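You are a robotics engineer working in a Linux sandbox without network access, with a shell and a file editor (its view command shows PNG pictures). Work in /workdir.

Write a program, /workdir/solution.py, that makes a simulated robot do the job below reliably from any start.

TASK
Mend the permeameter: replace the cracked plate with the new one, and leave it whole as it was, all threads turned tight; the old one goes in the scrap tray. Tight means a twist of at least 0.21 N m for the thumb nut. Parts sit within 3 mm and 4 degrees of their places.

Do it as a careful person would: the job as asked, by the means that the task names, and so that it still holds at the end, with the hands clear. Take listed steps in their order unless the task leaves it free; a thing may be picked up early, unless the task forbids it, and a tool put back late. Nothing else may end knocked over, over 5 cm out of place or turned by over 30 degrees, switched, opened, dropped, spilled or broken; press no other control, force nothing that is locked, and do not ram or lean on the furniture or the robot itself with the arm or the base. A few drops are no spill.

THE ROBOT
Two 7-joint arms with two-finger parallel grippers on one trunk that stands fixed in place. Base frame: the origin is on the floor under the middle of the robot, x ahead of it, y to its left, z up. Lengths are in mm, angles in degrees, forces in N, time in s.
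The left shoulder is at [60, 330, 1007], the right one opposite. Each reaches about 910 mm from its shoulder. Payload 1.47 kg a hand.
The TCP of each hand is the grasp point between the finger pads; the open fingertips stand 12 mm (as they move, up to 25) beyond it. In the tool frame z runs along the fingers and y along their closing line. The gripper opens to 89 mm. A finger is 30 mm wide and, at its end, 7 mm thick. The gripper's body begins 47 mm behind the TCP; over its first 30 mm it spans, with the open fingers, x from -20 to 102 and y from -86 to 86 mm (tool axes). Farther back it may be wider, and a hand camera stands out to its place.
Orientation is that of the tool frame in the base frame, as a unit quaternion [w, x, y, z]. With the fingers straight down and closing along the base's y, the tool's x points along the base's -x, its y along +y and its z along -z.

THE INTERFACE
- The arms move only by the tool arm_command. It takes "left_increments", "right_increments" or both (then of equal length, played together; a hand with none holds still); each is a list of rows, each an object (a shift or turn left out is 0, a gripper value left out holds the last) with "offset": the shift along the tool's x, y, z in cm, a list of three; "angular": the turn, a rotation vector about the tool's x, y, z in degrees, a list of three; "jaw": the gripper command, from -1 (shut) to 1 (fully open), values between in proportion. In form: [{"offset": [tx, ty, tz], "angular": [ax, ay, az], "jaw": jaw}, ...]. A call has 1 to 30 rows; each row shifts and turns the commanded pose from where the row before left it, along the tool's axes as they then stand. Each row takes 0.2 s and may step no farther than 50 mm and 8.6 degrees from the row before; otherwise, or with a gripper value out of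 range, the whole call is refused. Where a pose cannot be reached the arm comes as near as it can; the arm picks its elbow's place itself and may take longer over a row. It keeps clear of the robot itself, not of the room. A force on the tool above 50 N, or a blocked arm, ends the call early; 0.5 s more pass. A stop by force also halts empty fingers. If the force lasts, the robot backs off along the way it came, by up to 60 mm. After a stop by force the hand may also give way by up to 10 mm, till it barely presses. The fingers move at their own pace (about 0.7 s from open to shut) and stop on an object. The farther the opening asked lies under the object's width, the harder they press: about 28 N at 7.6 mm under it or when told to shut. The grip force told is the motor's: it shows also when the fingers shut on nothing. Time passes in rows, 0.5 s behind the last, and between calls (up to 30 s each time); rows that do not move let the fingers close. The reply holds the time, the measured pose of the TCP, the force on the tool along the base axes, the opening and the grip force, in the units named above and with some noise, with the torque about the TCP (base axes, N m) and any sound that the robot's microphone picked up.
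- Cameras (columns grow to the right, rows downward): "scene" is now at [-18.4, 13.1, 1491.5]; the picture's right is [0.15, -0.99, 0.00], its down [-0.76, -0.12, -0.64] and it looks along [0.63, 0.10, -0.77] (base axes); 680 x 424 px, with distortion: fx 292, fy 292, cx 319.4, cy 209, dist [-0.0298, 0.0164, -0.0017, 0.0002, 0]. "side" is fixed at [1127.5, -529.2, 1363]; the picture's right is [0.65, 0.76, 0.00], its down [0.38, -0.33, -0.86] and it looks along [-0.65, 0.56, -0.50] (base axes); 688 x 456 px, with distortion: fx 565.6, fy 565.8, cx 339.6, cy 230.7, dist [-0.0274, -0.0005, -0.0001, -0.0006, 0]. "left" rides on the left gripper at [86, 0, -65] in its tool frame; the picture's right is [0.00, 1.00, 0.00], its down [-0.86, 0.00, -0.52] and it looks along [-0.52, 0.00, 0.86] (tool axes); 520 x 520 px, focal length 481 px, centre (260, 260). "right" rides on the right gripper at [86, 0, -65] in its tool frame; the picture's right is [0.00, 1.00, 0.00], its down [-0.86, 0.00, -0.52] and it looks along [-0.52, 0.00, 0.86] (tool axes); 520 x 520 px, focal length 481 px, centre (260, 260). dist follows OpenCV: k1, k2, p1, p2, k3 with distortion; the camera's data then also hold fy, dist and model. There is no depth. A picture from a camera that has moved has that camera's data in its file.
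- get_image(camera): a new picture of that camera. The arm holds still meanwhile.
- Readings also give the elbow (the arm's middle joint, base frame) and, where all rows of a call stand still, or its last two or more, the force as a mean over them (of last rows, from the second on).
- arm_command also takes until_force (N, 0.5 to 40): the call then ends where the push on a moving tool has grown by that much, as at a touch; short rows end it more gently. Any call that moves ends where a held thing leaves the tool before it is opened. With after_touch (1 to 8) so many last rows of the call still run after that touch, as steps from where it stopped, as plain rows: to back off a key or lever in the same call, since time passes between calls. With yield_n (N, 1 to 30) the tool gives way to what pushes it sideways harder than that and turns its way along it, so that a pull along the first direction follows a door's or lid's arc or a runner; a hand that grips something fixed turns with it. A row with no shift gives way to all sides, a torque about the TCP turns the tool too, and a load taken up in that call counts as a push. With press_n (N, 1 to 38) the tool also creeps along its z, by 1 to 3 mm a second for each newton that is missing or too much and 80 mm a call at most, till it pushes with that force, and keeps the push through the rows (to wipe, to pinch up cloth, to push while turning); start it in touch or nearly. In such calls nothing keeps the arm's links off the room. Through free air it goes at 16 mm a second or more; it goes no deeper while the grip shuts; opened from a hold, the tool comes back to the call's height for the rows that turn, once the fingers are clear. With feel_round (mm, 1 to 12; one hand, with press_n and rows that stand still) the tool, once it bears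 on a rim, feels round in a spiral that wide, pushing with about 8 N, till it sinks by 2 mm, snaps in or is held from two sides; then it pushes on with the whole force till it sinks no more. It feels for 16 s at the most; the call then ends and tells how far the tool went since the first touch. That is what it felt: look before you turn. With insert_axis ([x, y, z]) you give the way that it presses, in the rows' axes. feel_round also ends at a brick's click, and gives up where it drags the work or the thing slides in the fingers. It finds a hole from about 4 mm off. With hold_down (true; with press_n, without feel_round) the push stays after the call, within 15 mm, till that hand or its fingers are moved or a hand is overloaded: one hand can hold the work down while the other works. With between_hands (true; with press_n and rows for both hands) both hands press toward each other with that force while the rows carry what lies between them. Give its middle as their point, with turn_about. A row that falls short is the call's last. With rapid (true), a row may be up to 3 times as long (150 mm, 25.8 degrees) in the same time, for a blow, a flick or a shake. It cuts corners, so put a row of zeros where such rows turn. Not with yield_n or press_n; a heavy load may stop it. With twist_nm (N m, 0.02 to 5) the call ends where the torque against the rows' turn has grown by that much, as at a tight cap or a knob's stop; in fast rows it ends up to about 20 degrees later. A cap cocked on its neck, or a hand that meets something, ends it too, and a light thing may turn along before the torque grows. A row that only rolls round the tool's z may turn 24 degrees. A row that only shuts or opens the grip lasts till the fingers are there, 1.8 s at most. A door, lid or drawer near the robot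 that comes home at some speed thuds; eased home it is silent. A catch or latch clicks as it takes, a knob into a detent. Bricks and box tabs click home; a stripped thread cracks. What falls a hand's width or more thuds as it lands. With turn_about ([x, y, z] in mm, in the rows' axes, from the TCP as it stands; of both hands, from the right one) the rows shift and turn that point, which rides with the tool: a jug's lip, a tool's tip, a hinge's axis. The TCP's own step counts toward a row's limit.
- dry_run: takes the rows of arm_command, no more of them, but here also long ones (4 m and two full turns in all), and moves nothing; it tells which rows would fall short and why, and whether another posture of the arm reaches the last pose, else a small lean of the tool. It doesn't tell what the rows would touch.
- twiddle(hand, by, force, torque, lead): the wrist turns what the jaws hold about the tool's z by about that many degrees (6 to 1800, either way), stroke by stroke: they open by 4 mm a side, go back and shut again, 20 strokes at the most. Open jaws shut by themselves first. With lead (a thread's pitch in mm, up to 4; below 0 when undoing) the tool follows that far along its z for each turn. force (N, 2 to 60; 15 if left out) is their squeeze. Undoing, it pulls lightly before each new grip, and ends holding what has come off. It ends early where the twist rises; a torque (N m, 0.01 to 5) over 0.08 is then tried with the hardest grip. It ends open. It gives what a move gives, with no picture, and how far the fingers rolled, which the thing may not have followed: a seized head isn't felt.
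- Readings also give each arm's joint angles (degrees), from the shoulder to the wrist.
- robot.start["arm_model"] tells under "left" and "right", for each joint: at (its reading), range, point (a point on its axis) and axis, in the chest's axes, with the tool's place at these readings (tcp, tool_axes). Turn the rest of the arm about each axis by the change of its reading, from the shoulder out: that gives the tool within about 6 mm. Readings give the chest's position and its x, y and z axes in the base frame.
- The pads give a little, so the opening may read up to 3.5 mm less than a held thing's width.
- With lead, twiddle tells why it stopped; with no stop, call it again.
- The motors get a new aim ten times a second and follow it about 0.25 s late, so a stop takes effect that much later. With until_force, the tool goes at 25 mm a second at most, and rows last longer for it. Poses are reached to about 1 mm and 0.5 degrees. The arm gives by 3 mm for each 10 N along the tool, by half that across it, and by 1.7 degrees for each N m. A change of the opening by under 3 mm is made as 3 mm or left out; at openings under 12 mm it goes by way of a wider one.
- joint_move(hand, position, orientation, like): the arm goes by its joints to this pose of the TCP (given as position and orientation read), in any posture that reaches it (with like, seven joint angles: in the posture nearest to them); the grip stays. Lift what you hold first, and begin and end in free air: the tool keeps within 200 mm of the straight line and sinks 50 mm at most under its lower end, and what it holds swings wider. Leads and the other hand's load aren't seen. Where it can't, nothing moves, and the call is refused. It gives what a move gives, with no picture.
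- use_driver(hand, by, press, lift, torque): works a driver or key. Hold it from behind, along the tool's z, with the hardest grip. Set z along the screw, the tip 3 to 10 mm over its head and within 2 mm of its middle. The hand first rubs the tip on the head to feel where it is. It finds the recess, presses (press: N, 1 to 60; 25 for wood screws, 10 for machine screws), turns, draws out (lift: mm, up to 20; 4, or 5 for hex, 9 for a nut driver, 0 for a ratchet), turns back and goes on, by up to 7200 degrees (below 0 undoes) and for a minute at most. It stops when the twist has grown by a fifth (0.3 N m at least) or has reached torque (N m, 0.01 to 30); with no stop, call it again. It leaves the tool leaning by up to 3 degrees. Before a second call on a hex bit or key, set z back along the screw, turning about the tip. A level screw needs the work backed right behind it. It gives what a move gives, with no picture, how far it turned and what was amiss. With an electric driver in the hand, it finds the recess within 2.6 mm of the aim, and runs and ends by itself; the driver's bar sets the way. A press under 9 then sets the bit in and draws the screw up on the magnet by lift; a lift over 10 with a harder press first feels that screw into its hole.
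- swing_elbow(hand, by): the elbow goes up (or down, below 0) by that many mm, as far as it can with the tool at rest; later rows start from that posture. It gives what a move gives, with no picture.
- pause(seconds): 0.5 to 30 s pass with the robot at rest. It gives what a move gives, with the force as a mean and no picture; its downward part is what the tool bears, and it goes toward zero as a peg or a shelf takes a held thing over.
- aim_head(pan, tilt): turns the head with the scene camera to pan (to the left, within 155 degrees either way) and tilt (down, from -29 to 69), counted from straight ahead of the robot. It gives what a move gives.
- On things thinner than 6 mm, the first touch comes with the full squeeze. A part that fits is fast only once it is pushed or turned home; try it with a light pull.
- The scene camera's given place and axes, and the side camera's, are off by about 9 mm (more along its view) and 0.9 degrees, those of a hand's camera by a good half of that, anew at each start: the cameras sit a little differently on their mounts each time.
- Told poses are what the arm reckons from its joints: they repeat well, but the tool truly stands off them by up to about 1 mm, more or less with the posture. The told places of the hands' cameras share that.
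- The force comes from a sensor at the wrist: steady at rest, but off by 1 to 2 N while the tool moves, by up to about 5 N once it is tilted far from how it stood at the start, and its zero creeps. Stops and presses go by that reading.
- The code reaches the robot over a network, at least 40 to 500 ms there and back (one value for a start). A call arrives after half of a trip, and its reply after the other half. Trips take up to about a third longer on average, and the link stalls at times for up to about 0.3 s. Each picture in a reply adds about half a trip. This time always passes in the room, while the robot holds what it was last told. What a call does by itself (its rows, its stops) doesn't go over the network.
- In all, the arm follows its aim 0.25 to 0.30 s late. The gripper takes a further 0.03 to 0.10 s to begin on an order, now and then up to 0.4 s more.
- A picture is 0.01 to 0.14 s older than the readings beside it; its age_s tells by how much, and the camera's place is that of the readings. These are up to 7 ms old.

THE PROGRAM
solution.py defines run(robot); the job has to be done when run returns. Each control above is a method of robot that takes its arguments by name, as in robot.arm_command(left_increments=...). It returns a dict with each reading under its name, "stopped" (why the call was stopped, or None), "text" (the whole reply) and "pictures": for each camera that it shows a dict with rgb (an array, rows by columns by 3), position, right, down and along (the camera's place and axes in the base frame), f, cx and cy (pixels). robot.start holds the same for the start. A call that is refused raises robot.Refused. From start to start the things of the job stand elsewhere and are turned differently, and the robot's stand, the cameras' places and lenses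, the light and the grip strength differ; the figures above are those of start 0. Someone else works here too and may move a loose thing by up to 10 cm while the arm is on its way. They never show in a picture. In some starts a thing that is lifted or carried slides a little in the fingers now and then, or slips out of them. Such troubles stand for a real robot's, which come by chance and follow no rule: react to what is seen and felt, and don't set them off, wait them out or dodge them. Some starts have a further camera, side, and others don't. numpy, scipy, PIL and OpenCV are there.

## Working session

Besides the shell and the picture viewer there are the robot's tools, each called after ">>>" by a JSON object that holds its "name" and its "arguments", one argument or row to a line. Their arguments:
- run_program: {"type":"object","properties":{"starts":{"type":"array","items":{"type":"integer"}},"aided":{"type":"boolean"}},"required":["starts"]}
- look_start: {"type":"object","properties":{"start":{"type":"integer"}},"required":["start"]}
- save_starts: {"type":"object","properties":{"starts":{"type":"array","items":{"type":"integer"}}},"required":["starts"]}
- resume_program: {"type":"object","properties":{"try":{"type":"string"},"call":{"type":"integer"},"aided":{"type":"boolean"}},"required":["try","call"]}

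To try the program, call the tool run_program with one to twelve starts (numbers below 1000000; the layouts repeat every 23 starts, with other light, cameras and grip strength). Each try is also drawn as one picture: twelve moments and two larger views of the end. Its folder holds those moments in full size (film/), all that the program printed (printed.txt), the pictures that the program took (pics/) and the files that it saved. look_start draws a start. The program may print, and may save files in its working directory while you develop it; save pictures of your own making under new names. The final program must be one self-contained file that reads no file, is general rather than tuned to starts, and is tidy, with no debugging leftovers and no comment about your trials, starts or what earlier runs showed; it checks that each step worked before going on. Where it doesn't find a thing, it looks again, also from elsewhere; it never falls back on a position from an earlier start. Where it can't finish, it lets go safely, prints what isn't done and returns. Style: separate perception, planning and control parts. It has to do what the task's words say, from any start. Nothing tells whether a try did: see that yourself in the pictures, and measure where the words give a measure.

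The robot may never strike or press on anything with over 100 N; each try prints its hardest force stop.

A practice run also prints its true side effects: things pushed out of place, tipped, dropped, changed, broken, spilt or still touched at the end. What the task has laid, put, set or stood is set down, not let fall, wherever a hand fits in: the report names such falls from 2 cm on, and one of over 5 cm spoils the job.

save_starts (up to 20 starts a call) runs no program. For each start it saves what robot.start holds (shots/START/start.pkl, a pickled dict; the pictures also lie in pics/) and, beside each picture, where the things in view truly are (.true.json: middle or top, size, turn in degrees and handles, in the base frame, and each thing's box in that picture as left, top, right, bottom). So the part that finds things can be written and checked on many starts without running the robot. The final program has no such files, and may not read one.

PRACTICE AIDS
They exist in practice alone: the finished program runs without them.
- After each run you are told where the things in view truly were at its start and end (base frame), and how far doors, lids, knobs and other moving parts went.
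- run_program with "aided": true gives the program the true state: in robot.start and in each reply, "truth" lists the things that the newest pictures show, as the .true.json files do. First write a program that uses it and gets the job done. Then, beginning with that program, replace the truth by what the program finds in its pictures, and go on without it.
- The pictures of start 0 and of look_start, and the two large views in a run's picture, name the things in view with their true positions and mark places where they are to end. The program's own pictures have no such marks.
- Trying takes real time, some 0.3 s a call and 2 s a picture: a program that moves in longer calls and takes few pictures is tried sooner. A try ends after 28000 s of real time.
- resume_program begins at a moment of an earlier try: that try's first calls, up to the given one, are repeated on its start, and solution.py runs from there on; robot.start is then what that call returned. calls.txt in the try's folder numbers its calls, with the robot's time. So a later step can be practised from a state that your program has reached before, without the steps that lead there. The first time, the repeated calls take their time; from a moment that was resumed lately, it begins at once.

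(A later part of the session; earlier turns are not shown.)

```bash
cd /workdir && ls && wc -l src/* && cat build.sh && cat src/p1*.py src/p2*.py
```

```text
build.sh
dev
pics
runs
shots
solution.py
src
src_v0
src_v1
src_v2
start0
view
   95 src/p1_geom.py
  142 src/p2_model.py
  367 src/p3_see.py
  268 src/p4_plan.py
  228 src/p5_control.py
  438 src/p6_job.py
   88 src/x_arm.py
 1626 total
#!/bin/bash
# build.sh [final]
cd /workdir
out=""
for f in src/p[1-9]_*.py; do [ -n "$out" ] && printf '\n\n'; cat $f | sed -e '/./,$!d'; out=1; done > /tmp/sol.py
if [ "$1" != final ]; then cat dev/wrap.py >> /tmp/sol.py; [ -n "$1" ] && cat "$1" >> /tmp/sol.py; fi
python -m py_compile /tmp/sol.py && cp /tmp/sol.py solution.py && wc -l solution.py
import itertools
from dataclasses import dataclass
from functools import cached_property

import cv2
import numpy as np
from scipy import ndimage
from scipy.spatial.transform import Rotation

# ======================================================================
# GEOMETRY (mm, degrees; a pose is a 4 x 4 matrix in the base frame)
# ======================================================================

UP = np.array([0.0, 0.0, 1.0])
FINGERS_DOWN = np.diag([-1.0, 1.0, -1.0])


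def rot(vector):
    return Rotation.from_rotvec(vector, degrees=True).as_matrix()


def rotvec(matrix):
    return Rotation.from_matrix(matrix).as_rotvec(degrees=True)


def pose(position=(0.0, 0.0, 0.0), matrix=np.eye(3)):
    out = np.eye(4)
    out[:3, :3], out[:3, 3] = matrix, position
    return out


def upright(position, yaw=0.0):
    return pose(position, rot(yaw * UP))


def inverse(p):
    return pose(-p[:3, :3].T @ p[:3, 3], p[:3, :3].T)


def apply(p, points):
    return np.asarray(points) @ p[:3, :3].T + p[:3, 3]


def shifted(p, shift):
    return pose(p[:3, 3] + shift, p[:3, :3])


def at_height(p, z):
    return shifted(p, (z - p[2, 3]) * UP)


def turned_about(p, point, vector):
    return pose(point, rot(vector)) @ pose(-np.asarray(point)) @ p


def direction(angle):
    return np.array([np.cos(np.radians(angle)), np.sin(np.radians(angle)), 0.0])


def bearing(vector):
    return float(np.degrees(np.arctan2(vector[1], vector[0])))


def wrap(angle, period=360.0):
    return (angle + period / 2) % period - period / 2


def span(a, b):
    """Level distance between two points."""
    return float(np.hypot(a[0] - b[0], a[1] - b[1]))


def yaw_of(p):
    return bearing(p[:3, 0])


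def tilt_of(p):
    return float(np.degrees(np.arccos(np.clip(abs(p[2, 2]), 0.0, 1.0))))


def tool_pose(position, yaw, swing=(0.0, 0.0, 0.0)):
    """Fingers down, turned by yaw, then swung about a level rotation vector."""
    return pose(position, rot(swing) @ rot(yaw * UP) @ FINGERS_DOWN)


def yaw_and_swing(tool):
    axis = np.cross(-UP, tool[:3, 2])
    swing = axis / max(np.linalg.norm(axis), 1e-9) * tilt_of(tool)
    return bearing(-(rot(-swing) @ tool[:3, 0])), swing


def lean_toward(heading, angle):
    """The swing that points the fingers toward a compass heading."""
    return np.cross(-UP, direction(heading)) * angle

# ======================================================================
# MODELS of the robot and of the parts (a part's origin is the middle of its underside)
# ======================================================================

SHOULDER = {"left": np.array([60.0, 330.0, 1007.0]), "right": np.array([60.0, -330.0, 1007.0])}
ARM_LENGTH, WRIST_BACK, WRIST_ASIDE = 648.9, 247.0, 76.0
CAMERA = pose([86.0, 0.0, -65.0], np.array([[0.0, -0.8554, -0.518], [1.0, 0.0, 0.0], [0.0, -0.518, 0.8554]]))
WIDE_OPEN = 89.0


def fingertip(opening):
    """How far the fingertips stand beyond the TCP; the fingers swing on links."""
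    return np.sqrt(55.0 ** 2 - (35.465 - (WIDE_OPEN - opening) / 2) ** 2) - 29.34


def hand_points(opening):
    """Points on the outside of the fingers, the body and the camera, in the tool's axes."""
    fingers = [(x, sign * (opening / 2 + y), fingertip(opening) - z) for x in (-15, 0, 15) for sign in (1, -1)
               for y, z in ((0, 0), (7, 0), (12, 25), (25, 40), (42, 55))]
    across = (-36, -12, 12, 36)
    return np.array([*fingers, *itertools.product((-20, 0, 20), across, [-47]), *itertools.product(range(-60, 41, 25), across, [-90]),
                     *itertools.product((70, 92, 115), (-16, 0, 16), [-60])])


def circle(radius, x=0.0, y=0.0, count=32):
    angle = np.arange(count) * 2 * np.pi / count
    return np.column_stack([x + radius * np.cos(angle), y + radius * np.sin(angle)])


def rectangle(length, width, x=0.0, y=0.0):
    return np.array([[1, 1], [-1, 1], [-1, -1], [1, -1]]) * [length / 2, width / 2] + [x, y]


def along_outline(outline, spacing):
    """Points along a closed outline with their unit tangents."""
    sides = np.roll(outline, -1, 0) - outline
    lengths = np.linalg.norm(sides, axis=1)
    counts = np.maximum(1, np.round(lengths / spacing)).astype(int)
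    index = np.repeat(np.arange(len(outline)), counts)
    share = np.concatenate([(np.arange(n) + 0.5) / n for n in counts])
    return outline[index] + share[:, None] * sides[index], (sides / lengths[:, None])[index]


def face_points(outline, level, scales):
    """Points spread over a level face, on shrunk copies of its outline."""
    flat = np.vstack([along_outline(outline, 6.0)[0] * scale for scale in scales])
    return np.column_stack([flat, np.full(len(flat), level)])


@dataclass
class Prism:
    """An upright solid.

    `edges` names those that show well: t(op) or only its f(ar) side, s(ides), b(ottom); c if it has the part's colour.
    """
    outline: np.ndarray
    low: float
    high: float
    edges: str = "ts"

    def moved(self, shift, edges):
        return Prism(self.outline + shift[:2], self.low + shift[2], self.high + shift[2], edges)

    @cached_property
    def faces(self):
        """Outward normals and offsets of the planes that bound it; the underside comes last."""
        hull = self.outline[cv2.convexHull(np.float32(self.outline), returnPoints=False)[:, 0]]
        sides = np.roll(hull, -1, 0) - hull
        normals = np.column_stack([sides[:, 1], -sides[:, 0], np.zeros(len(hull))]) / np.linalg.norm(sides, axis=1)[:, None]
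        return np.vstack([normals, UP, -UP]), np.r_[np.sum(normals[:, :2] * hull, 1), self.high, -self.low]


@dataclass
class Shape:
    """`face` is the flat outline of one colour, at `level`, by which the part is first picked out."""
    prisms: list
    colour: str
    face: np.ndarray
    level: float
    period: float = 0.0         # its look repeats after this turn; 0 if it is round


def mark(outline, level):
    """A line on a face, such as the rim of a hole."""
    return Prism(outline, level, level, "t")


USUAL_BENCH_HEIGHT = 740.0      # only to begin the search; the true height is then seen and felt
BASE_TOP, GASKET_TOP, PIN_TOP, POST_X, POST_TOP = 17.5, 22.0, 45.0, 50.0, 110.0
HEAD_DISC_TOP, TRAY_FLOOR = 10.3, 4.0
PITCH, THREAD_TRAVEL = 1.25, 7.3
NUT_OUTLINE = circle(15.45 + 0.65 * np.cos(np.arange(56) * np.pi / 4), count=56)
HEAD_OUTLINE = np.vstack([[[66, -16], [66, 16]], circle(29)[3:14], [[-66, 16], [-66, -16]], circle(29)[19:30]])

BASE = Shape([Prism(rectangle(132.3, 88), 0, BASE_TOP, "t"), Prism(circle(27), BASE_TOP, GASKET_TOP, "tc")]
             + [Prism(circle(4, x, count=16), BASE_TOP, POST_TOP - 1, "s") for x in (-POST_X, POST_X)]
             + [mark(circle(3.1, x, count=16), POST_TOP) for x in (-POST_X, POST_X)]
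             + [Prism(circle(3, x, y, 8), BASE_TOP, PIN_TOP, "") for x in (-22, 22) for y in (-22, 22)]
             + [Prism(rectangle(176, 8), 4, 13, "")],
             "black", circle(27), GASKET_TOP, 180)
NEW_PLATE = Shape([Prism(circle(27.1), 1, 8.1, "fsbc")], "white", circle(27), 9)
OLD_PLATE = Shape([Prism(circle(27.1), 1, 8.1, "fsbc")], "brown", circle(27), 9)
RING = Shape([Prism(circle(27), 0, 40.3, "tsbc"), mark(circle(25.4), 40.3)], "brown", circle(27), 40)
HEAD = Shape([Prism(circle(29), 0, HEAD_DISC_TOP, "tsc"), Prism(rectangle(132.2, 32), 10.4, 22, "tsbc"), Prism(circle(2.55, count=12), 22, 42, "t")]
             + [mark(circle(4.9, x, count=16), 22) for x in (-POST_X, POST_X)], "blue", HEAD_OUTLINE, 22, 180)
NUT = Shape([Prism(NUT_OUTLINE, 0, 16.2, "tsc"), mark(circle(4.3, count=14), 16.2)], "black", circle(15.5), 16.2, 360 / 7)
TRAY_OUTLINE = np.vstack([circle(7, x, y, 12)[[3 * k, 3 * k + 1, 3 * k + 2, (3 * k + 3) % 12]] for k, (x, y) in enumerate(rectangle(135.7, 100.3))])
TRAY = Shape([Prism(TRAY_OUTLINE, 0, 27.3, "tc")], "red", rectangle(150, 115), 28, 180)

TRAY_WALLS = ([Prism(rectangle(150, 4, 0, y), 0, 28) for y in (-55.5, 55.5)]
              + [Prism(rectangle(4, 115, x, 0), 0, 28) for x in (-73, 73)])
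CELL_BULK = [Prism(rectangle(176, 88), 0, BASE_TOP), Prism(rectangle(134, 58), 0, POST_TOP + 3)]


@dataclass(eq=False)
class Part:
    name: str
    shape: Shape
    width: float = 0.0          # between the pads
    tips: float = 0.0           # how far over its underside the fingertips grip
    seat: tuple = (0, 0, 0)     # its place in the cell
    entry: float = 0.0          # its height in the cell when it meets the pins or posts that guide it
    place: np.ndarray = None    # where it was last seen

    @property
    def opening(self):
        return self.width + 13

    @property
    def thin(self):
        return self.shape.level < 10


def cell_shape(stack, untouched=False):
    """The base with these parts on it. Once a part has been moved, its edges no longer tell where the base is."""
    top = next((part for part in reversed(stack) if part.shape is not NUT), Part("base", BASE))
    prisms = [prism.moved(np.zeros(3), prism.edges.replace("c", "") if stack else prism.edges) for prism in BASE.prisms]
    for part in stack:
        for prism in part.shape.prisms:
            edges = "" if part is not top else prism.edges if untouched else "c" * ("c" in prism.edges)
            prisms.append(prism.moved(part.seat, edges))
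    return Shape(prisms, top.shape.colour, top.shape.face, top.seat[2] + top.shape.level, 180)
```

```bash
cd /workdir && cat src/p3*.py
```

```text
# ======================================================================
# PERCEPTION
# ======================================================================

SEARCH_REACH = 130.0


def finger_boxes(opening):
    return [Prism(rectangle(34, 46, 0, sign * (opening / 2 + 22.5)), -50, fingertip(opening) + 1.5, "") for sign in (1, -1)]


def hidden(eye, points, prisms):
    """Which of the points the prisms hide from the eye; all in the prisms' frame."""
    rays = points - eye
    ends = 1 - 0.8 / np.linalg.norm(rays, axis=1)
    out = np.zeros(len(points), bool)
    for prism in prisms:
        if prism.high <= prism.low:
            continue
        normals, offsets = prism.faces
        rate = rays @ normals.T
        cut = (offsets - 0.3 - normals @ eye) / np.where(np.abs(rate) < 1e-9, 1e-9, rate)
        enter = np.where(rate < 0, cut, 0).max(1)
        leave = np.where(rate >= 0, cut, np.inf).min(1)
        out |= enter < np.minimum(leave, ends)
    return out


class Picture:
    """A picture with its camera. `screens` are (pose, prisms) known to stand in the view; `cast` is the camera's tint."""

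    def __init__(self, data, tcp=None, opening=None, mount=np.eye(4), cast=None):
        axes = Rotation.from_matrix(np.column_stack([data["right"], data["down"], data["along"]])).as_matrix()
        self.told, self.screens = pose(data["position"], axes), []
        if tcp is not None:
            self.tool = pose(tcp, axes @ CAMERA[:3, :3].T)
            self.told, self.screens = self.tool @ CAMERA, [(self.tool, finger_boxes(opening))]
        self.camera = self.told @ mount
        self.focal = np.array([data["f"], data.get("fy", data["f"])])
        self.centre = np.array([data["cx"], data["cy"]])
        self.distortion = np.array(data.get("dist", np.zeros(5)), float)
        self.rgb = cv2.GaussianBlur(np.float32(data["rgb"]), (0, 0), 0.7)
        self.tones, self.cast = self._tones(cv2.GaussianBlur(self.rgb, (0, 0), 0.8), cast)
        self.colours = {}
        self.grain = float(np.median(np.linalg.norm(self.rgb[:, 2:] - self.rgb[:, :-2], axis=2))) / 2

    @staticmethod
    def _tones(rgb, cast):
        """Log brightness, red over green and red over blue, counted from the grey of the bench; and that grey's tint."""
        log = np.log(rgb + 4)
        tones = np.dstack([log.mean(2), log[..., 0] - log[..., 1], log[..., 0] - log[..., 2]])
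        sample = tones[::3, ::3].reshape(-1, 3)
        tint = np.abs(sample[:, 1:] - (np.median(sample[:, 1:], 0) if cast is None else cast)).max(1)
        greys = sample[tint <= max(0.25, np.percentile(tint, 2))]
        grey = np.median(greys[greys[:, 0] > np.percentile(greys[:, 0], 70) - 0.5], 0)
        return tones - grey, grey[1:] if cast is None else cast

    def project(self, points):
        local = apply(inverse(self.camera), points)
        x, y = np.moveaxis(local[..., :2] / np.maximum(local[..., 2:], 1.0), -1, 0)
        k1, k2, p1, p2, k3 = self.distortion
        r2 = np.minimum(x * x + y * y, 4.0)
        gain = 1 + r2 * (k1 + r2 * (k2 + r2 * k3))
        bent = np.stack([x * gain + 2 * p1 * x * y + p2 * (r2 + 2 * x * x), y * gain + p1 * (r2 + 2 * y * y) + 2 * p2 * x * y], -1)
        return bent * self.focal + self.centre

    def shows(self, points, margin=3):
        pixels = self.project(points)
        out = np.all((pixels >= margin) & (pixels <= np.array(self.rgb.shape[1::-1]) - 1 - margin), axis=1)
        for place, prisms in self.screens:
            back = inverse(place)
            out[out] = ~hidden(apply(back, self.camera[:3, 3]), apply(back, points[out]), prisms)
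        return out

    @staticmethod
    def sample(layer, pixels):
        return cv2.remap(layer, np.float32(pixels), None, cv2.INTER_LINEAR, borderMode=cv2.BORDER_REPLICATE)

    def colour(self, name):
        """How much each pixel looks like the named colour, from 0 to 1."""
        if name in self.colours:
            return self.colours[name]
        light, red, warm = np.moveaxis(self.tones, -1, 0)

        def above(value, limit, width):
            return np.clip((value - limit) / width + 0.5, 0, 1)

        self.colours[name] = np.float32({
            "blue": lambda: above(-warm, 0.5, 0.3),
            "red": lambda: above(red, 0.62, 0.2),
            "brown": lambda: above(warm, 0.33, 0.15) * above(-red, -0.55, 0.1),
            "black": lambda: above(-light, 0.55, 0.3) * above(-np.abs(warm), -0.3, 0.15),
            "white": lambda: above(light, 0.1, 0.25) * above(warm, 0.07, 0.08) * above(-warm, -0.32, 0.1),
            "pale": lambda: above(light, -0.6, 0.3) * above(-np.abs(warm - 0.17), -0.18, 0.1),
        }[name]())
        return self.colours[name]


def visible_edges(picture, shape, place, rough=False):
    """Points and tangents, in the part's frame, of the edges that the picture should show.

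    If `rough`, only the outline of what has the part's colour.
    """
    eye = apply(inverse(place), picture.camera[:3, 3])
    pixel = np.linalg.norm(eye - shape.level * UP) / picture.focal[0]
    points, tangents = [np.zeros((0, 3))], [np.zeros((0, 3))]
    for prism in shape.prisms:
        wanted = prism.edges if not rough else "fsb" if "c" in prism.edges else ""
        flat, along = along_outline(prism.outline, 6 * pixel)
        scale = (prism.high - prism.low) / (pixel * np.linalg.norm(eye - prism.high * UP))
        wall = scale * np.sum((eye[:2] - flat) * along[:, ::-1] * [1, -1], 1)
        for name, level, keep in (("t", prism.high, (wall <= 0.5) | (wall > 4)), ("f", prism.high, wall <= 0.5), ("b", prism.low, wall > 0.5)):
            if name in wanted:
                points.append(np.column_stack([flat[keep], np.full(keep.sum(), level)]))
                tangents.append(np.column_stack([along[keep], np.zeros(keep.sum())]))
        middle = prism.outline.mean(0) - eye[:2]
        angle = wrap(np.degrees(np.arctan2(*(prism.outline - eye[:2]).T[::-1])) - bearing(middle))
        count = int(scale * np.linalg.norm(middle) / 6)
        if "s" in wanted and count and np.ptp(angle) < 150:
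            levels = prism.low + (np.arange(count) + 0.5) / count * (prism.high - prism.low)
            for corner, sign in ((angle.argmin(), 1), (angle.argmax(), -1)):
                points.append(np.column_stack([np.tile(prism.outline[corner], (count, 1)), levels]))
                tangents.append(np.tile(sign * UP, (count, 1)))
    points, tangents = np.vstack(points), np.vstack(tangents)
    keep = picture.shows(apply(place, points)) & ~hidden(eye, points, shape.prisms)
    return points[keep], tangents[keep]


def edge_offsets(picture, pixels, normals, window, colour=None):
    """Along each outward normal: the way to the likeliest edge within about `window` pixels, and its weight.

    With a colour, only a place where that colour ends counts as an edge.
    """
    steps = np.arange(-np.ceil(2 * window) - 2, np.ceil(2 * window) + 3)
    line = pixels[:, None] + steps[:, None] * normals[:, None]
    across = (normals[:, ::-1] * [1, -1])[:, None]
    layer = picture.colour(colour) if colour else picture.rgb
    profile = np.mean([picture.sample(layer, line + k * across) for k in (-1.2, 0, 1.2)], 0)
    drop = (profile[:, :-2] - profile[:, 2:]) / 2
    slope, floor = (drop, 0.05) if colour else (np.linalg.norm(drop, axis=2), 1.0 + 1.5 * picture.grain)
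    before, peak, after, steps = slope[:, :-2], slope[:, 1:-1], slope[:, 2:], steps[2:-2]
    merit = (peak >= before) * (peak > after) * np.sqrt(np.maximum(peak - floor, 0)) * np.exp(-0.5 * (steps / window) ** 2)
    best = np.arange(len(pixels)), merit.argmax(1)
    bend = np.minimum(before[best] - 2 * peak[best] + after[best], -1e-6)
    offset = steps[best[1]] + np.clip(0.5 * (before[best] - after[best]) / bend, -0.5, 0.5)
    return offset, (merit[best] > 0) * np.clip((peak[best] - floor) / (2 * floor), 0, 1)


def twist(vector):
    return pose(vector[:3], rot(vector[3:]))


@dataclass
class Fit:
    place: np.ndarray
    mount: np.ndarray
    support: float      # the share of the model's edges that were found where they should be
    edges: int


def fit_edges(pictures, shape, guess, spread, mount_spread=np.zeros(6), rough=False):
    """Shift the part (and, if allowed, the camera on its mount) till its edges lie on those of the pictures.

    The spreads say how far each of x, y, z and the three turns may be off, in the part's or camera's axes.
    A rough guess is first drawn to the outline of the part's colour.
    """
    prior = 1 / np.maximum(np.r_[spread, mount_spread], 1e-4) ** 2
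    state, found, total = np.zeros(12), 0, 0
    mount = inverse(pictures[0].told) @ pictures[0].camera
    rounds = [(w, shape.colour) for w in (20, 14, 10, 6, 4)] if rough else [(6, None), (4, None)]
    for window, colour in rounds + [(w, None) for w in (3, 2.5, 2, 1.5, 1.2, 1.2)]:
        normal, pull = np.diag(prior), -prior * state
        place, found, total = guess @ twist(state[:6]), 0, 0
        for picture in pictures:
            picture.camera = picture.told @ mount @ twist(state[6:])
            points, tangents = visible_edges(picture, shape, place, bool(colour))
            if not len(points):
                continue
            world = apply(place, points)
            pixels = picture.project(world)
            normals = (picture.project(apply(place, points + 0.1 * tangents)) - pixels)[:, ::-1] * [-1, 1]
            normals /= np.maximum(np.linalg.norm(normals, axis=1, keepdims=True), 1e-9)
            offset, weight = edge_offsets(picture, pixels, normals, window, colour)
            found, total = found + np.sum((weight > 0) * (np.abs(offset) < 1.5)), total + len(points)
            local = apply(inverse(picture.camera), world)
            by_camera = np.column_stack([normals, -np.sum(normals * local[:, :2], 1) / local[:, 2]]) * picture.focal[0] / local[:, 2:]
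            by_part = by_camera @ picture.camera[:3, :3].T @ place[:3, :3]
            slopes = np.hstack([by_part, np.radians(np.cross(points, by_part)), -by_camera, -np.radians(np.cross(local, by_camera))])
            weight = weight / (1 + (offset / (0.7 * window)) ** 2) / (16 if colour else 4)
            normal, pull = normal + slopes.T @ (weight[:, None] * slopes), pull + slopes.T @ (weight * offset)
        state += np.linalg.solve(normal, pull)
    return Fit(guess @ twist(state[:6]), mount @ twist(state[6:]), found / max(total, 1), total)


def level_grid(middle, reach, step, z):
    """Points of a level square, indexed [y, x]."""
    offsets = np.arange(-reach, reach + step / 2, step)
    x, y = np.meshgrid(middle[0] + offsets, middle[1] + offsets)
    return np.dstack([x, y, np.full_like(x, z)])


def stamp(outline, yaw, step, grow=0.0):
    """A turned outline, grown by a margin, as a mask on a grid."""
    half = int((np.linalg.norm(outline, axis=1).max() + 14) / step) + 1
    corners = outline @ rot(yaw * UP)[:2, :2].T / step + half
    mask = cv2.fillPoly(np.zeros((2 * half + 1,) * 2, np.uint8), [np.int32(np.round(corners * 16))], 1, shift=4)
    return ndimage.distance_transform_edt(mask == 0) * step <= grow


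def blobs(picture, shape, floor, middle, reach, count=3):
    """The likeliest places of a part standing at height `floor`, by the colour and outline of its face."""
    step = max(2.0, reach / 100)
    grid = level_grid(middle, reach + 80, step, floor + shape.level)
    seen = np.float32(picture.shows(grid.reshape(-1, 3)).reshape(grid.shape[:2]))
    colour = picture.sample(picture.colour(shape.colour), picture.project(grid)) * seen

    def mean_over(mask):
        kernel = np.float32(mask) / mask.sum()
        share = cv2.filter2D(seen, -1, kernel, borderType=cv2.BORDER_CONSTANT)
        return cv2.filter2D(colour, -1, kernel, borderType=cv2.BORDER_CONSTANT) / np.maximum(share, 0.2), share

    yaws = np.arange(0, 180, 7.5) if shape.period == 180 else [0.0]
    scores = []
    for yaw in yaws:
        inside, share = mean_over(stamp(shape.face, yaw, step))
        around, _ = mean_over(stamp(shape.face, yaw, step, 12) & ~stamp(shape.face, yaw, step, 2))
        scores.append((inside - around) * np.clip(share / 0.7, 0, 1))
    best, turn = np.max(scores, 0), np.argmax(scores, 0)
    best[np.linalg.norm(grid[..., :2] - middle[:2], axis=2) > reach] = 0
    found = []
    while len(found) < count and best.max() > 0.25:
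        cell = np.unravel_index(best.argmax(), best.shape)
        found.append((float(best[cell]), upright(grid[cell] - shape.level * UP, yaws[turn[cell]])))
        best[np.linalg.norm(grid - grid[cell], axis=2) < 1.5 * np.linalg.norm(shape.face, axis=1).min()] = 0
    return found


def purity(picture, shape, place):
    """How much of the part's visible face has the part's colour; white may lie in the hand's shade."""
    points = face_points(shape.face, shape.level, (0.5, 0.65, 0.8))
    eye = apply(inverse(place), picture.camera[:3, 3])
    points = apply(place, points[picture.shows(apply(place, points)) & ~hidden(eye, points, shape.prisms)])
    if len(points) < 8:
        return 0.0
    colour = picture.colour("pale" if shape.colour == "white" else shape.colour)
    return float(picture.sample(colour, picture.project(points)[None]).mean())


def best_fit(picture, shape, guesses, spread, rough=False):
    """The best of the fits from several guesses, or None if none has both the edges and the colour."""
    if shape is NUT:
        guesses = [guess @ upright((0, 0, 0), turn) for guess in guesses for turn in (0, 17, 34)]
    fits = [fit_edges([picture], shape, guess, spread, rough=rough) for guess in guesses]
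    fits = [fit for fit in fits if fit.edges >= 22 and fit.support > 0.62 and purity(picture, shape, fit.place) > 0.55]
    return max(fits, key=lambda fit: fit.support, default=None)


def find(picture, shape, expected, reach, depth=0.3, possible=lambda point: True):
    """Where an upright part stands, within `reach` of where it is expected; None if it is not seen.

    `depth` is how far its height may seem to be off; `possible` tells whether it can stand at a point.
    """
    spread = [6, 6, depth, 0, 0, 10 if shape.period else 0]
    fit = best_fit(picture, shape, [expected], spread)
    if fit is None or fit.support < 0.85 or not possible(fit.place[:3, 3]):
        fits = [fit]
        for _, place in blobs(picture, shape, expected[2, 3], expected[:3, 3], reach):
            hidden_turn = shape.period == 180 and len(shape.face) == len(BASE.face)
            turns = np.arange(0, 180, 10) if hidden_turn else [0]
            fits.append(best_fit(picture, shape, [place @ upright((0, 0, 0), turn) for turn in turns], spread, True))
        fits = [f for f in fits if f and possible(f.place[:3, 3])]
        fit = max(fits, key=lambda f: f.support - span(f.place[:3, 3], expected[:3, 3]) / 1000, default=None)
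    if fit is None:
        return None
    turn = wrap(yaw_of(fit.place) - yaw_of(expected), shape.period) if shape.period else 0.0
    return upright(fit.place[:3, 3], yaw_of(expected) + turn)


def find_whole(picture, shape, expected, reach):
    """As `find`, but only if most of the thing is in the picture."""
    place = find(picture, shape, expected, reach)
    rim = face_points(shape.face, shape.level, [1])
    return place if place is not None and picture.shows(apply(place, rim)).mean() > 0.7 else None


def find_cell(picture, stacks, expected):
    """Where the cell stands, if it is seen with one of these stacks of parts on it."""
    shape, spread = cell_shape(stacks[0]), [3, 3, 0, 0, 0, 3]
    fit = fit_edges([picture], shape, expected, spread)
    if fit.support < 0.9:
        guesses = [fit.place @ upright((x, y, 0), turn) for x, y in circle(5, count=6) for turn in (-3, 3)]
        fit = max([fit] + [fit_edges([picture], shape, guess, spread) for guess in guesses], key=lambda f: f.support)
    if fit.edges >= 50 and fit.support > 0.75:
        return fit.place
    places = (find(picture, cell_shape(stack), expected, SEARCH_REACH) for stack in stacks)
    return next((place for place in places if place is not None), None)


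def find_on_cell(picture, part, seat):
    """The pose of a part that lies on the cell, be it seated or caught higher up; None if it is not there."""
    spread = [3, 3, 3, 3, 3, 10 if part.shape.period else 0]
    fit = best_fit(picture, part.shape, [seat], spread)
    if fit is None or fit.support < 0.8:
        rises = np.linspace(0, part.entry - part.seat[2], 5)
        fits = [fit, best_fit(picture, part.shape, [shifted(seat, rise * UP) for rise in rises], [8, 8, 4, 8, 8, spread[5]], True)]
        fit = max((f for f in fits if f), key=lambda f: f.support, default=None)
    if fit is None:
        return None
    height, play = (fit.place[2, 3], 3) if part.shape is NUT else (seat[2, 3], 0)
    if abs(fit.place[2, 3] - height) < 2.5 and tilt_of(fit.place) < 4:
        level = best_fit(picture, part.shape, [upright([*fit.place[:2, 3], height], yaw_of(fit.place))], [3, 3, play, 0, 0, spread[5]])
        if level is not None and level.support > fit.support - 0.1:
            return level.place
    return fit.place


def find_in_hand(picture, shape, held):
    """A gripped part's pose in the tool's axes, given how it was thought to sit; None if it is not made out.

    The pads leave it free only to slide between them and to tip about their closing line.
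    """
    guess, yaw = picture.tool @ held, {HEAD.period: 2, NUT.period: 10}.get(shape.period, 0)
    slides = [(x, 0, z) for x in (0, -4, 4) for z in (0, -3, -6, -9, 3)]
    best, needed = None, 0.0
    for shifts, tips in ((slides[:1], [0]), (slides, [0]), (slides, [-20, -12, -5, 5, 12, 20])):
        guesses = [guess @ pose(shift, rot([0, tip, 0])) for shift in shifts for tip in tips]
        spread = [3, 1.5, 3, 0, 5 * any(tips), yaw]
        fit = best_fit(picture, shape, guesses, spread)
        if fit is not None and fit.support > needed + 0.1 * any(tips):
            best, needed = fit_edges([picture], shape, fit.place, spread), fit.support
        if needed > 0.82:
            break
    if best is None:
        return None
    change = inverse(guess) @ best.place
    tip = np.degrees(np.arctan2(change[0, 2], change[2, 2]))
    return held @ pose(change[:3, 3], rot([0, tip, 0])) @ upright((0, 0, 0), yaw_of(change) if shape is HEAD else 0.0)


def calibrate(pictures, places, shape):
    """The camera's true seat on the hand, and the part's pose, from views all round and what each of them found."""
    rows = [np.hstack([np.eye(3), -picture.told[:3, :3]]) for picture in pictures] + [np.eye(6)[3:] / 20]
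    values = [apply(place, shape.level * UP) for place in places] + [np.zeros(3)]
    solution = np.linalg.lstsq(np.vstack(rows), np.concatenate(values), rcond=None)[0]
    for picture in pictures:
        picture.camera = picture.told @ pose(solution[3:])
    yaw = yaw_of(places[0]) + np.mean([wrap(yaw_of(place) - yaw_of(places[0]), 180) for place in places])
    return fit_edges(pictures, shape, upright(solution[:3] - shape.level * UP, yaw), [4, 4, 4, 0, 0, 3],
                     [4, 4, 6, 0.6, 0.6, 0.6], rough=True)


def plain_votes(picture, grid, start):
    """+1 where the picture shows bare top joined to the cells marked `start`, -1 where it shows anything else."""
    pixels = picture.project(grid)
    seen = picture.shows(grid.reshape(-1, 3)).reshape(grid.shape[:2])
    smooth = cv2.GaussianBlur(picture.tones, (0, 0), max(1.0, picture.focal[0] / 240)) * [1, 3, 3]
    slope = np.sqrt(sum(np.sum(np.gradient(smooth, axis=k) ** 2, 2) for k in (0, 1)))
    slope = picture.sample(cv2.dilate(np.float32(slope), np.ones((3, 3))), pixels)
    tones = picture.sample(np.float32(smooth), pixels)
    if not np.any(seen & start):
        return np.zeros(grid.shape[:2])
    like = np.abs(tones - np.median(tones[seen & start], 0)).max(2) < 0.33
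    plain = ndimage.binary_opening(seen & like & (slope < 0.006 + 2.2 * np.median(slope[seen & start])), iterations=2)
    labels, _ = ndimage.label(plain)
    joined = np.isin(labels, labels[plain & start])
    return np.where(joined, 1.0, -1.0) * ndimage.binary_erosion(seen, iterations=3)
```

```bash
cd /workdir && cat src/p4*.py
```

```text
# ======================================================================
# PLANNING
# ======================================================================

TRAVEL_HEIGHT = 172.0       # of the empty hand over the bench: it then clears the cell
CARRY_HEIGHT = 35.0         # of a held part: it clears the tray, and has not far to fall should it slip
ROLLS = (180, 160, 200, 140, 220, 120, 240, 100, 260, 80, 280, 60, 300)     # at 180 the hand's camera points outward
LEANS = tuple(range(0, 34, 2))
MAP_STEP = 4.0


def azimuth(side, point):
    return bearing(point - SHOULDER[side])


def slack(side, tool):
    """How far the arm is from its full stretch at this pose."""
    axis = tool[:3, 2]
    arm = tool[:3, 3] - WRIST_BACK * axis - SHOULDER[side]
    along = arm @ axis
    return ARM_LENGTH - np.hypot(along, np.linalg.norm(arm - along * axis) - WRIST_ASIDE)


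def in_reach(side, tool, pivot):
    """The pose, leaned outward about a point by as much as the arm needs to reach it."""
    for _ in range(40):
        if slack(side, tool) < 5:
            tool = turned_about(tool, pivot, lean_toward(azimuth(side, pivot), 1.0))
    return tool


def raised_to(side, tool, z):
    tool = at_height(tool, z)
    return in_reach(side, tool, tool[:3, 3])


def aloft(side, tool, level):
    """The pose, raised to travel over a bench at this level."""
    return raised_to(side, tool, max(level + TRAVEL_HEIGHT, tool[2, 3]))


def way(side, roll, corners, step, turn):
    """Poses along straight legs, turning the way round that keeps the wrist, now at this roll, off its limit."""
    tools = [corners[0]]
    for start, end in zip(corners, corners[1:]):
        (yaw0, swing0), (yaw1, swing1) = yaw_and_swing(start), yaw_and_swing(end)
        now, then = azimuth(side, start[:3, 3]) + roll, azimuth(side, end[:3, 3])
        yaw0, yaw1 = now + wrap(yaw0 - now), then + (yaw1 - then) % 360
        shift = end[:3, 3] - start[:3, 3]
        if abs(wrap(yaw1 - yaw0)) < 3 and np.linalg.norm(shift[:2]) < 10:
            yaw1 = yaw0 + wrap(yaw1 - yaw0)
        count = int(max(np.linalg.norm(shift) / step, np.hypot(yaw1 - yaw0, np.linalg.norm(swing1 - swing0)) / turn)) + 1
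        tools += [tool_pose(start[:3, 3] + t * shift, yaw0 + t * (yaw1 - yaw0), swing0 + t * (swing1 - swing0))
                  for t in np.arange(1, count + 1) / count]
        roll = yaw1 - then
    return tools


def view_pose(side, target, level, distance, roll, pitch=0.0, aside=0.0):
    """A pose from which the hand's camera looks at a point, or a little aside of it; None if there is none."""
    yaw = azimuth(side, target) + roll
    turn = tool_pose((0, 0, 0), yaw, lean_toward(yaw, pitch))
    for away in np.arange(distance, distance + 130, 10):
        tool = in_reach(side, shifted(turn, target - apply(turn @ CAMERA, [aside, 0, away])), target)
        if tool[2, 3] > level + TRAVEL_HEIGHT - 10:
            return tool if slack(side, tool) >= 5 and tilt_of(tool) < 36 else None
    return None


def views_all_round(side, target, level, backward):
    views = [(220, 50, 0, 30), (190, 115, 12, -30), (230, 180, -8, 0), (190, 245, 12, 30), (220, 310, -8, -30)]
    return [view_pose(side, target, level, *view) for view in views[::-1 if backward else 1]]


def nominal_hold(part, lean=0.0):
    """The part's pose in the tool's axes, when gripped with the fingers leaning about their closing line."""
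    tool, tip = tool_pose((0, 0, 0), 0.0, lean_toward(180, lean)), fingertip(part.width)
    pinch, lowest = apply(tool, [[-min(0.4 * lean, 8), 0, tip], [-15, 0, tip]])
    return inverse(shifted(tool, [-pinch[0], 0, part.tips - lowest[2]]))


def tipped(held, lean):
    """The hold with which a plate is leaned further than it was gripped, its lower edge on the floor."""
    return held @ inverse(turned_about(np.eye(4), [27, 0, 0], lean_toward(180, lean)))


def tool_for(side, held, point, roll):
    """The tool's pose when the part that it holds stands at a point."""
    return upright(point, azimuth(side, point) + roll) @ inverse(held)


def rolls_along(side, place):
    """The rolls at which the pads are parallel to a thing's long side, the easiest first."""
    roll = (yaw_of(place) - azimuth(side, place[:3, 3])) % 180
    return sorted((r for r in (roll, roll + 180) if 40 <= r <= 320), key=lambda r: abs(r - 180))


def lean_needed(side, part, point):
    fits = (lean for lean in LEANS if slack(side, tool_for(side, nominal_hold(part, lean), point, 180)) >= 7)
    return next(fits, np.inf)


def nut_slack(side, cell):
    """The arm's slack where it has to lift the farther nut straight off its post."""
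    return min(slack(side, tool_pose(apply(cell, [x, 0, POST_TOP + 35]), 0.0)) for x in (-POST_X, POST_X))


def drawn_near(side, cell):
    """The place to which the cell has to be slid for this arm to work on it."""
    while nut_slack(side, cell) < 20:
        cell = shifted(cell, -direction(azimuth(side, cell[:3, 3])))
    return cell


def gaps(points, solids):
    """How far each point is from the solids, given as (pose, prisms), or from the room below them."""
    least = np.full(len(points), np.inf)
    for place, prisms in solids:
        local = apply(inverse(place), points)
        for normals, offsets in (prism.faces for prism in prisms):
            least = np.minimum(least, (local @ normals[:-1].T - offsets[:-1]).max(1))
    return least


class Bench:
    """What is known of the bench and of the things on it."""

    def __init__(self):
        self.nuts = [Part("thumb nut", NUT, 31, 3.0, (x, 0, 93), POST_TOP) for x in (POST_X, -POST_X)]
        self.head = Part("head", HEAD, 32, 12.5, (0, 0, 71), POST_TOP - HEAD_DISC_TOP)
        self.ring = Part("soil ring", RING, 54, 16.0, (0, 0, 31), PIN_TOP)
        self.old_plate = Part("cracked plate", OLD_PLATE, 54, 0.5, (0, 0, GASKET_TOP), PIN_TOP)
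        self.new_plate = Part("new plate", NEW_PLATE, 54, 0.5, (0, 0, GASKET_TOP), PIN_TOP)
        self.tray = Part("scrap tray", TRAY)
        self.stack = [self.old_plate, self.ring, self.head, *self.nuts]     # what is on the base, from the bottom up
        self.loose = [self.new_plate, self.tray]                            # what stands on the bench
        self.cell = Part("cell", cell_shape(self.stack, untouched=True))
        self.level = USUAL_BENCH_HEIGHT
        self.grid = self.room = self.headroom = None

    def seat_of(self, part):
        return self.cell.place @ pose(part.seat)

    def in_tray(self, point):
        return self.tray.place is not None and bool(np.all(np.abs(apply(inverse(self.tray.place), point)[:2]) < [55, 38]))

    def standing(self, part, place):
        """The pose, brought to the height of the bench or of the tray's floor."""
        return at_height(place, self.level + TRAY_FLOOR * (part is not self.tray and self.in_tray(place[:3, 3])))

    def others(self, *but):
        return [(part.place, TRAY_WALLS if part is self.tray else part.shape.prisms)
                for part in self.loose if part not in but and part.place is not None]

    def solids(self, *but):
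        return [(self.cell.place, CELL_BULK)] + self.others(*but)

    def cell_solid(self):
        return self.cell.place, cell_shape(self.stack).prisms

    def screens(self, sought):
        """The things that are high enough to hide something."""
        return self.others(sought, self.old_plate, self.new_plate, *self.nuts)

    def may_stand(self, part, point):
        """A thing can't stand within the cell, and one nut is not to be taken for the other."""
        twins = [(other.place, other.shape.prisms) for other in self.loose if other is not part and other.shape is part.shape]
        return part is self.cell or gaps(point[None], twins + [self.cell_solid()])[0] > 5

    def chart(self, close_ups, overview):
        """Map the bare top, and whatever else stands on it, from pictures taken round the cell."""
        self.grid = level_grid(self.cell.place[:3, 3], 560, MAP_STEP, self.level)
        apart = gaps(self.grid.reshape(-1, 3), self.solids()).reshape(self.grid.shape[:2])
        start = (apart > 15) & (np.linalg.norm(self.grid - self.cell.place[:3, 3], axis=2) < 110)
        for picture in (*close_ups, overview):
            picture.screens += [(self.cell.place, self.cell.shape.prisms)] + self.others()
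        near = sum(plain_votes(picture, self.grid, start) for picture in close_ups)
        votes = near + 0.5 * plain_votes(overview, self.grid, start)
        bare = (votes > 0) & ndimage.binary_dilation(near > 0, iterations=3)
        strange = ndimage.binary_opening((votes < 0) & (apart > 35) & np.maximum.accumulate(bare, axis=1), iterations=7)
        self.room = ndimage.distance_transform_edt(bare) * MAP_STEP
        self.headroom = (ndimage.distance_transform_edt(~strange) - ndimage.distance_transform_edt(strange)) * MAP_STEP

    def read(self, layer, points):
        cells = (points[:, :2] - self.grid[0, 0, :2]) / MAP_STEP
        return ndimage.map_coordinates(layer, cells.T[::-1], order=1)

    def rule_out(self, point):
        self.room = np.minimum(self.room, np.maximum(np.linalg.norm(self.grid - point, axis=2) - 30, 0))

    def clearance(self, tool, part, solids):
        """Room round the open hand. Unknown things are taken to rise steeply; they count against a pose but don't forbid it."""
        points = apply(tool, hand_points(part.opening))
        unknown = np.min(self.read(self.headroom, points) + 0.5 * (points[:, 2] - self.level))
        return min(gaps(points, solids).min(), max(unknown, 1.0))

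    def plan_reach(self, side, part, holds, point, rolls, solids):
        """The first hold and pose in reach with room for the hand, else the roomiest; None if there is none."""
        best, most = None, 0.0
        for held, roll in itertools.product(holds, rolls):
            tool = tool_for(side, held, point, roll)
            room = self.clearance(tool, part, solids) if slack(side, tool) >= 6 else 0.0
            if room >= 8:
                return held, tool
            if room > most:
                best, most = (held, tool), room
        return best

    def plan_grip(self, side, part, leans):
        rolls = rolls_along(side, part.place) if part.shape is HEAD else ROLLS
        return self.plan_reach(side, part, [nominal_hold(part, lean) for lean in leans], part.place[:3, 3], rolls, self.solids(part))

    def plan_scrap(self, side, held):
        point = apply(self.tray.place, TRAY_FLOOR * UP)
        return self.plan_reach(side, self.old_plate, [tipped(held, lean) for lean in LEANS[:8]], point, ROLLS, self.solids())

    def plan_cell(self, side, held, point):
        """In the cell the fingers pass between the pins, across the line of the posts."""
        roll = rolls_along(side, self.cell.place)[0]
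        return upright(point, azimuth(side, self.cell.place[:3, 3]) + roll) @ inverse(held)

    def plan_parking(self, side, part, held, taker):
        """A pose at which to set a held part down on bare top, where the taker's arm can grip it from straight above."""
        points = self.grid[::2, ::2][self.room[::2, ::2] > 25]
        far = {name: np.linalg.norm(points[:, :2] - shoulder[:2], axis=1) for name, shoulder in SHOULDER.items()}
        shared = np.maximum(*far.values())
        cost = np.linalg.norm(points - self.cell.place[:3, 3], axis=1) + 3 * np.maximum(760 - shared if taker == side else shared - 680, 0)
        solids, rim = self.solids(part), face_points(part.shape.face, 1.0, [1])
        radius = np.linalg.norm(rim, axis=1).min()
        holds = [tipped(held, lean) for lean in LEANS[:5]] if part.thin else [held]
        for apart, margin in ((40, 30), (30, 20), (20, 10)):
            good = (gaps(points, solids) > radius + apart) & (self.read(self.room, points) > radius + margin)
            good &= (far[taker] > 380) & (far[taker] < 700) & (far[side] < 800)
            for hold, point in itertools.product(holds, points[good][np.argsort(cost[good])]):
                for roll in ROLLS[:9]:
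                    tool = tool_for(side, hold, point, roll)
                    outline = apply(upright(point, azimuth(side, point) + roll), rim)
                    if (slack(side, tool) >= 12 and self.read(self.room, outline).min() >= margin
                            and gaps(outline, solids).min() >= apart and self.clearance(tool, part, solids) >= apart / 2):
                        return tool, point
        return None

    def lowest_safe(self, points):
        """How low each point may be as it passes over the bench."""
        height = np.clip(2 * (8 - self.read(self.headroom, points)), CARRY_HEIGHT, TRAVEL_HEIGHT)
        for place, prisms in [self.cell_solid()] + self.others():
            local = apply(inverse(place), points)
            for prism in prisms:
                normals, offsets = prism.faces
                over = (local @ normals[:-2].T - offsets[:-2]).max(1) < 14
                height[over] = np.maximum(height[over], prism.high + 9)
        return self.level + height

    def plan_carry(self, side, roll, part, held, start, goal):
        """A low way for a held part, straight or through the gap between the posts; it ends over the goal."""
        underside = np.vstack([face_points(prism.outline, prism.low, (1, 0.5)) for prism in part.shape.prisms])
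        points, cell = np.vstack([apply(held, underside), hand_points(part.width)]), self.cell.place
        gates = [[shifted(end, y * cell[:3, 1])] for end in (start, goal) if span(end[:3, 3], cell[:3, 3]) < 20 for y in (-85, 85)]
        ways = []
        for gate in [[]] + gates:
            tools = way(side, roll, [start, *gate, goal], 12.0, 6.0)
            for _ in range(2):
                swept = np.vstack([apply(tool, points) for tool in tools])
                lifts = (self.lowest_safe(swept) - swept[:, 2]).reshape(len(tools), -1).max(1)
                heights = ndimage.maximum_filter1d(lifts + [tool[2, 3] for tool in tools], 3)
                tools = [raised_to(side, tool, z) for tool, z in zip(tools, heights)]
            ways.append(tools)
        return min(ways, key=lambda tools: max(tool[2, 3] + 3 * tilt_of(tool) for tool in tools) + len(tools))
```

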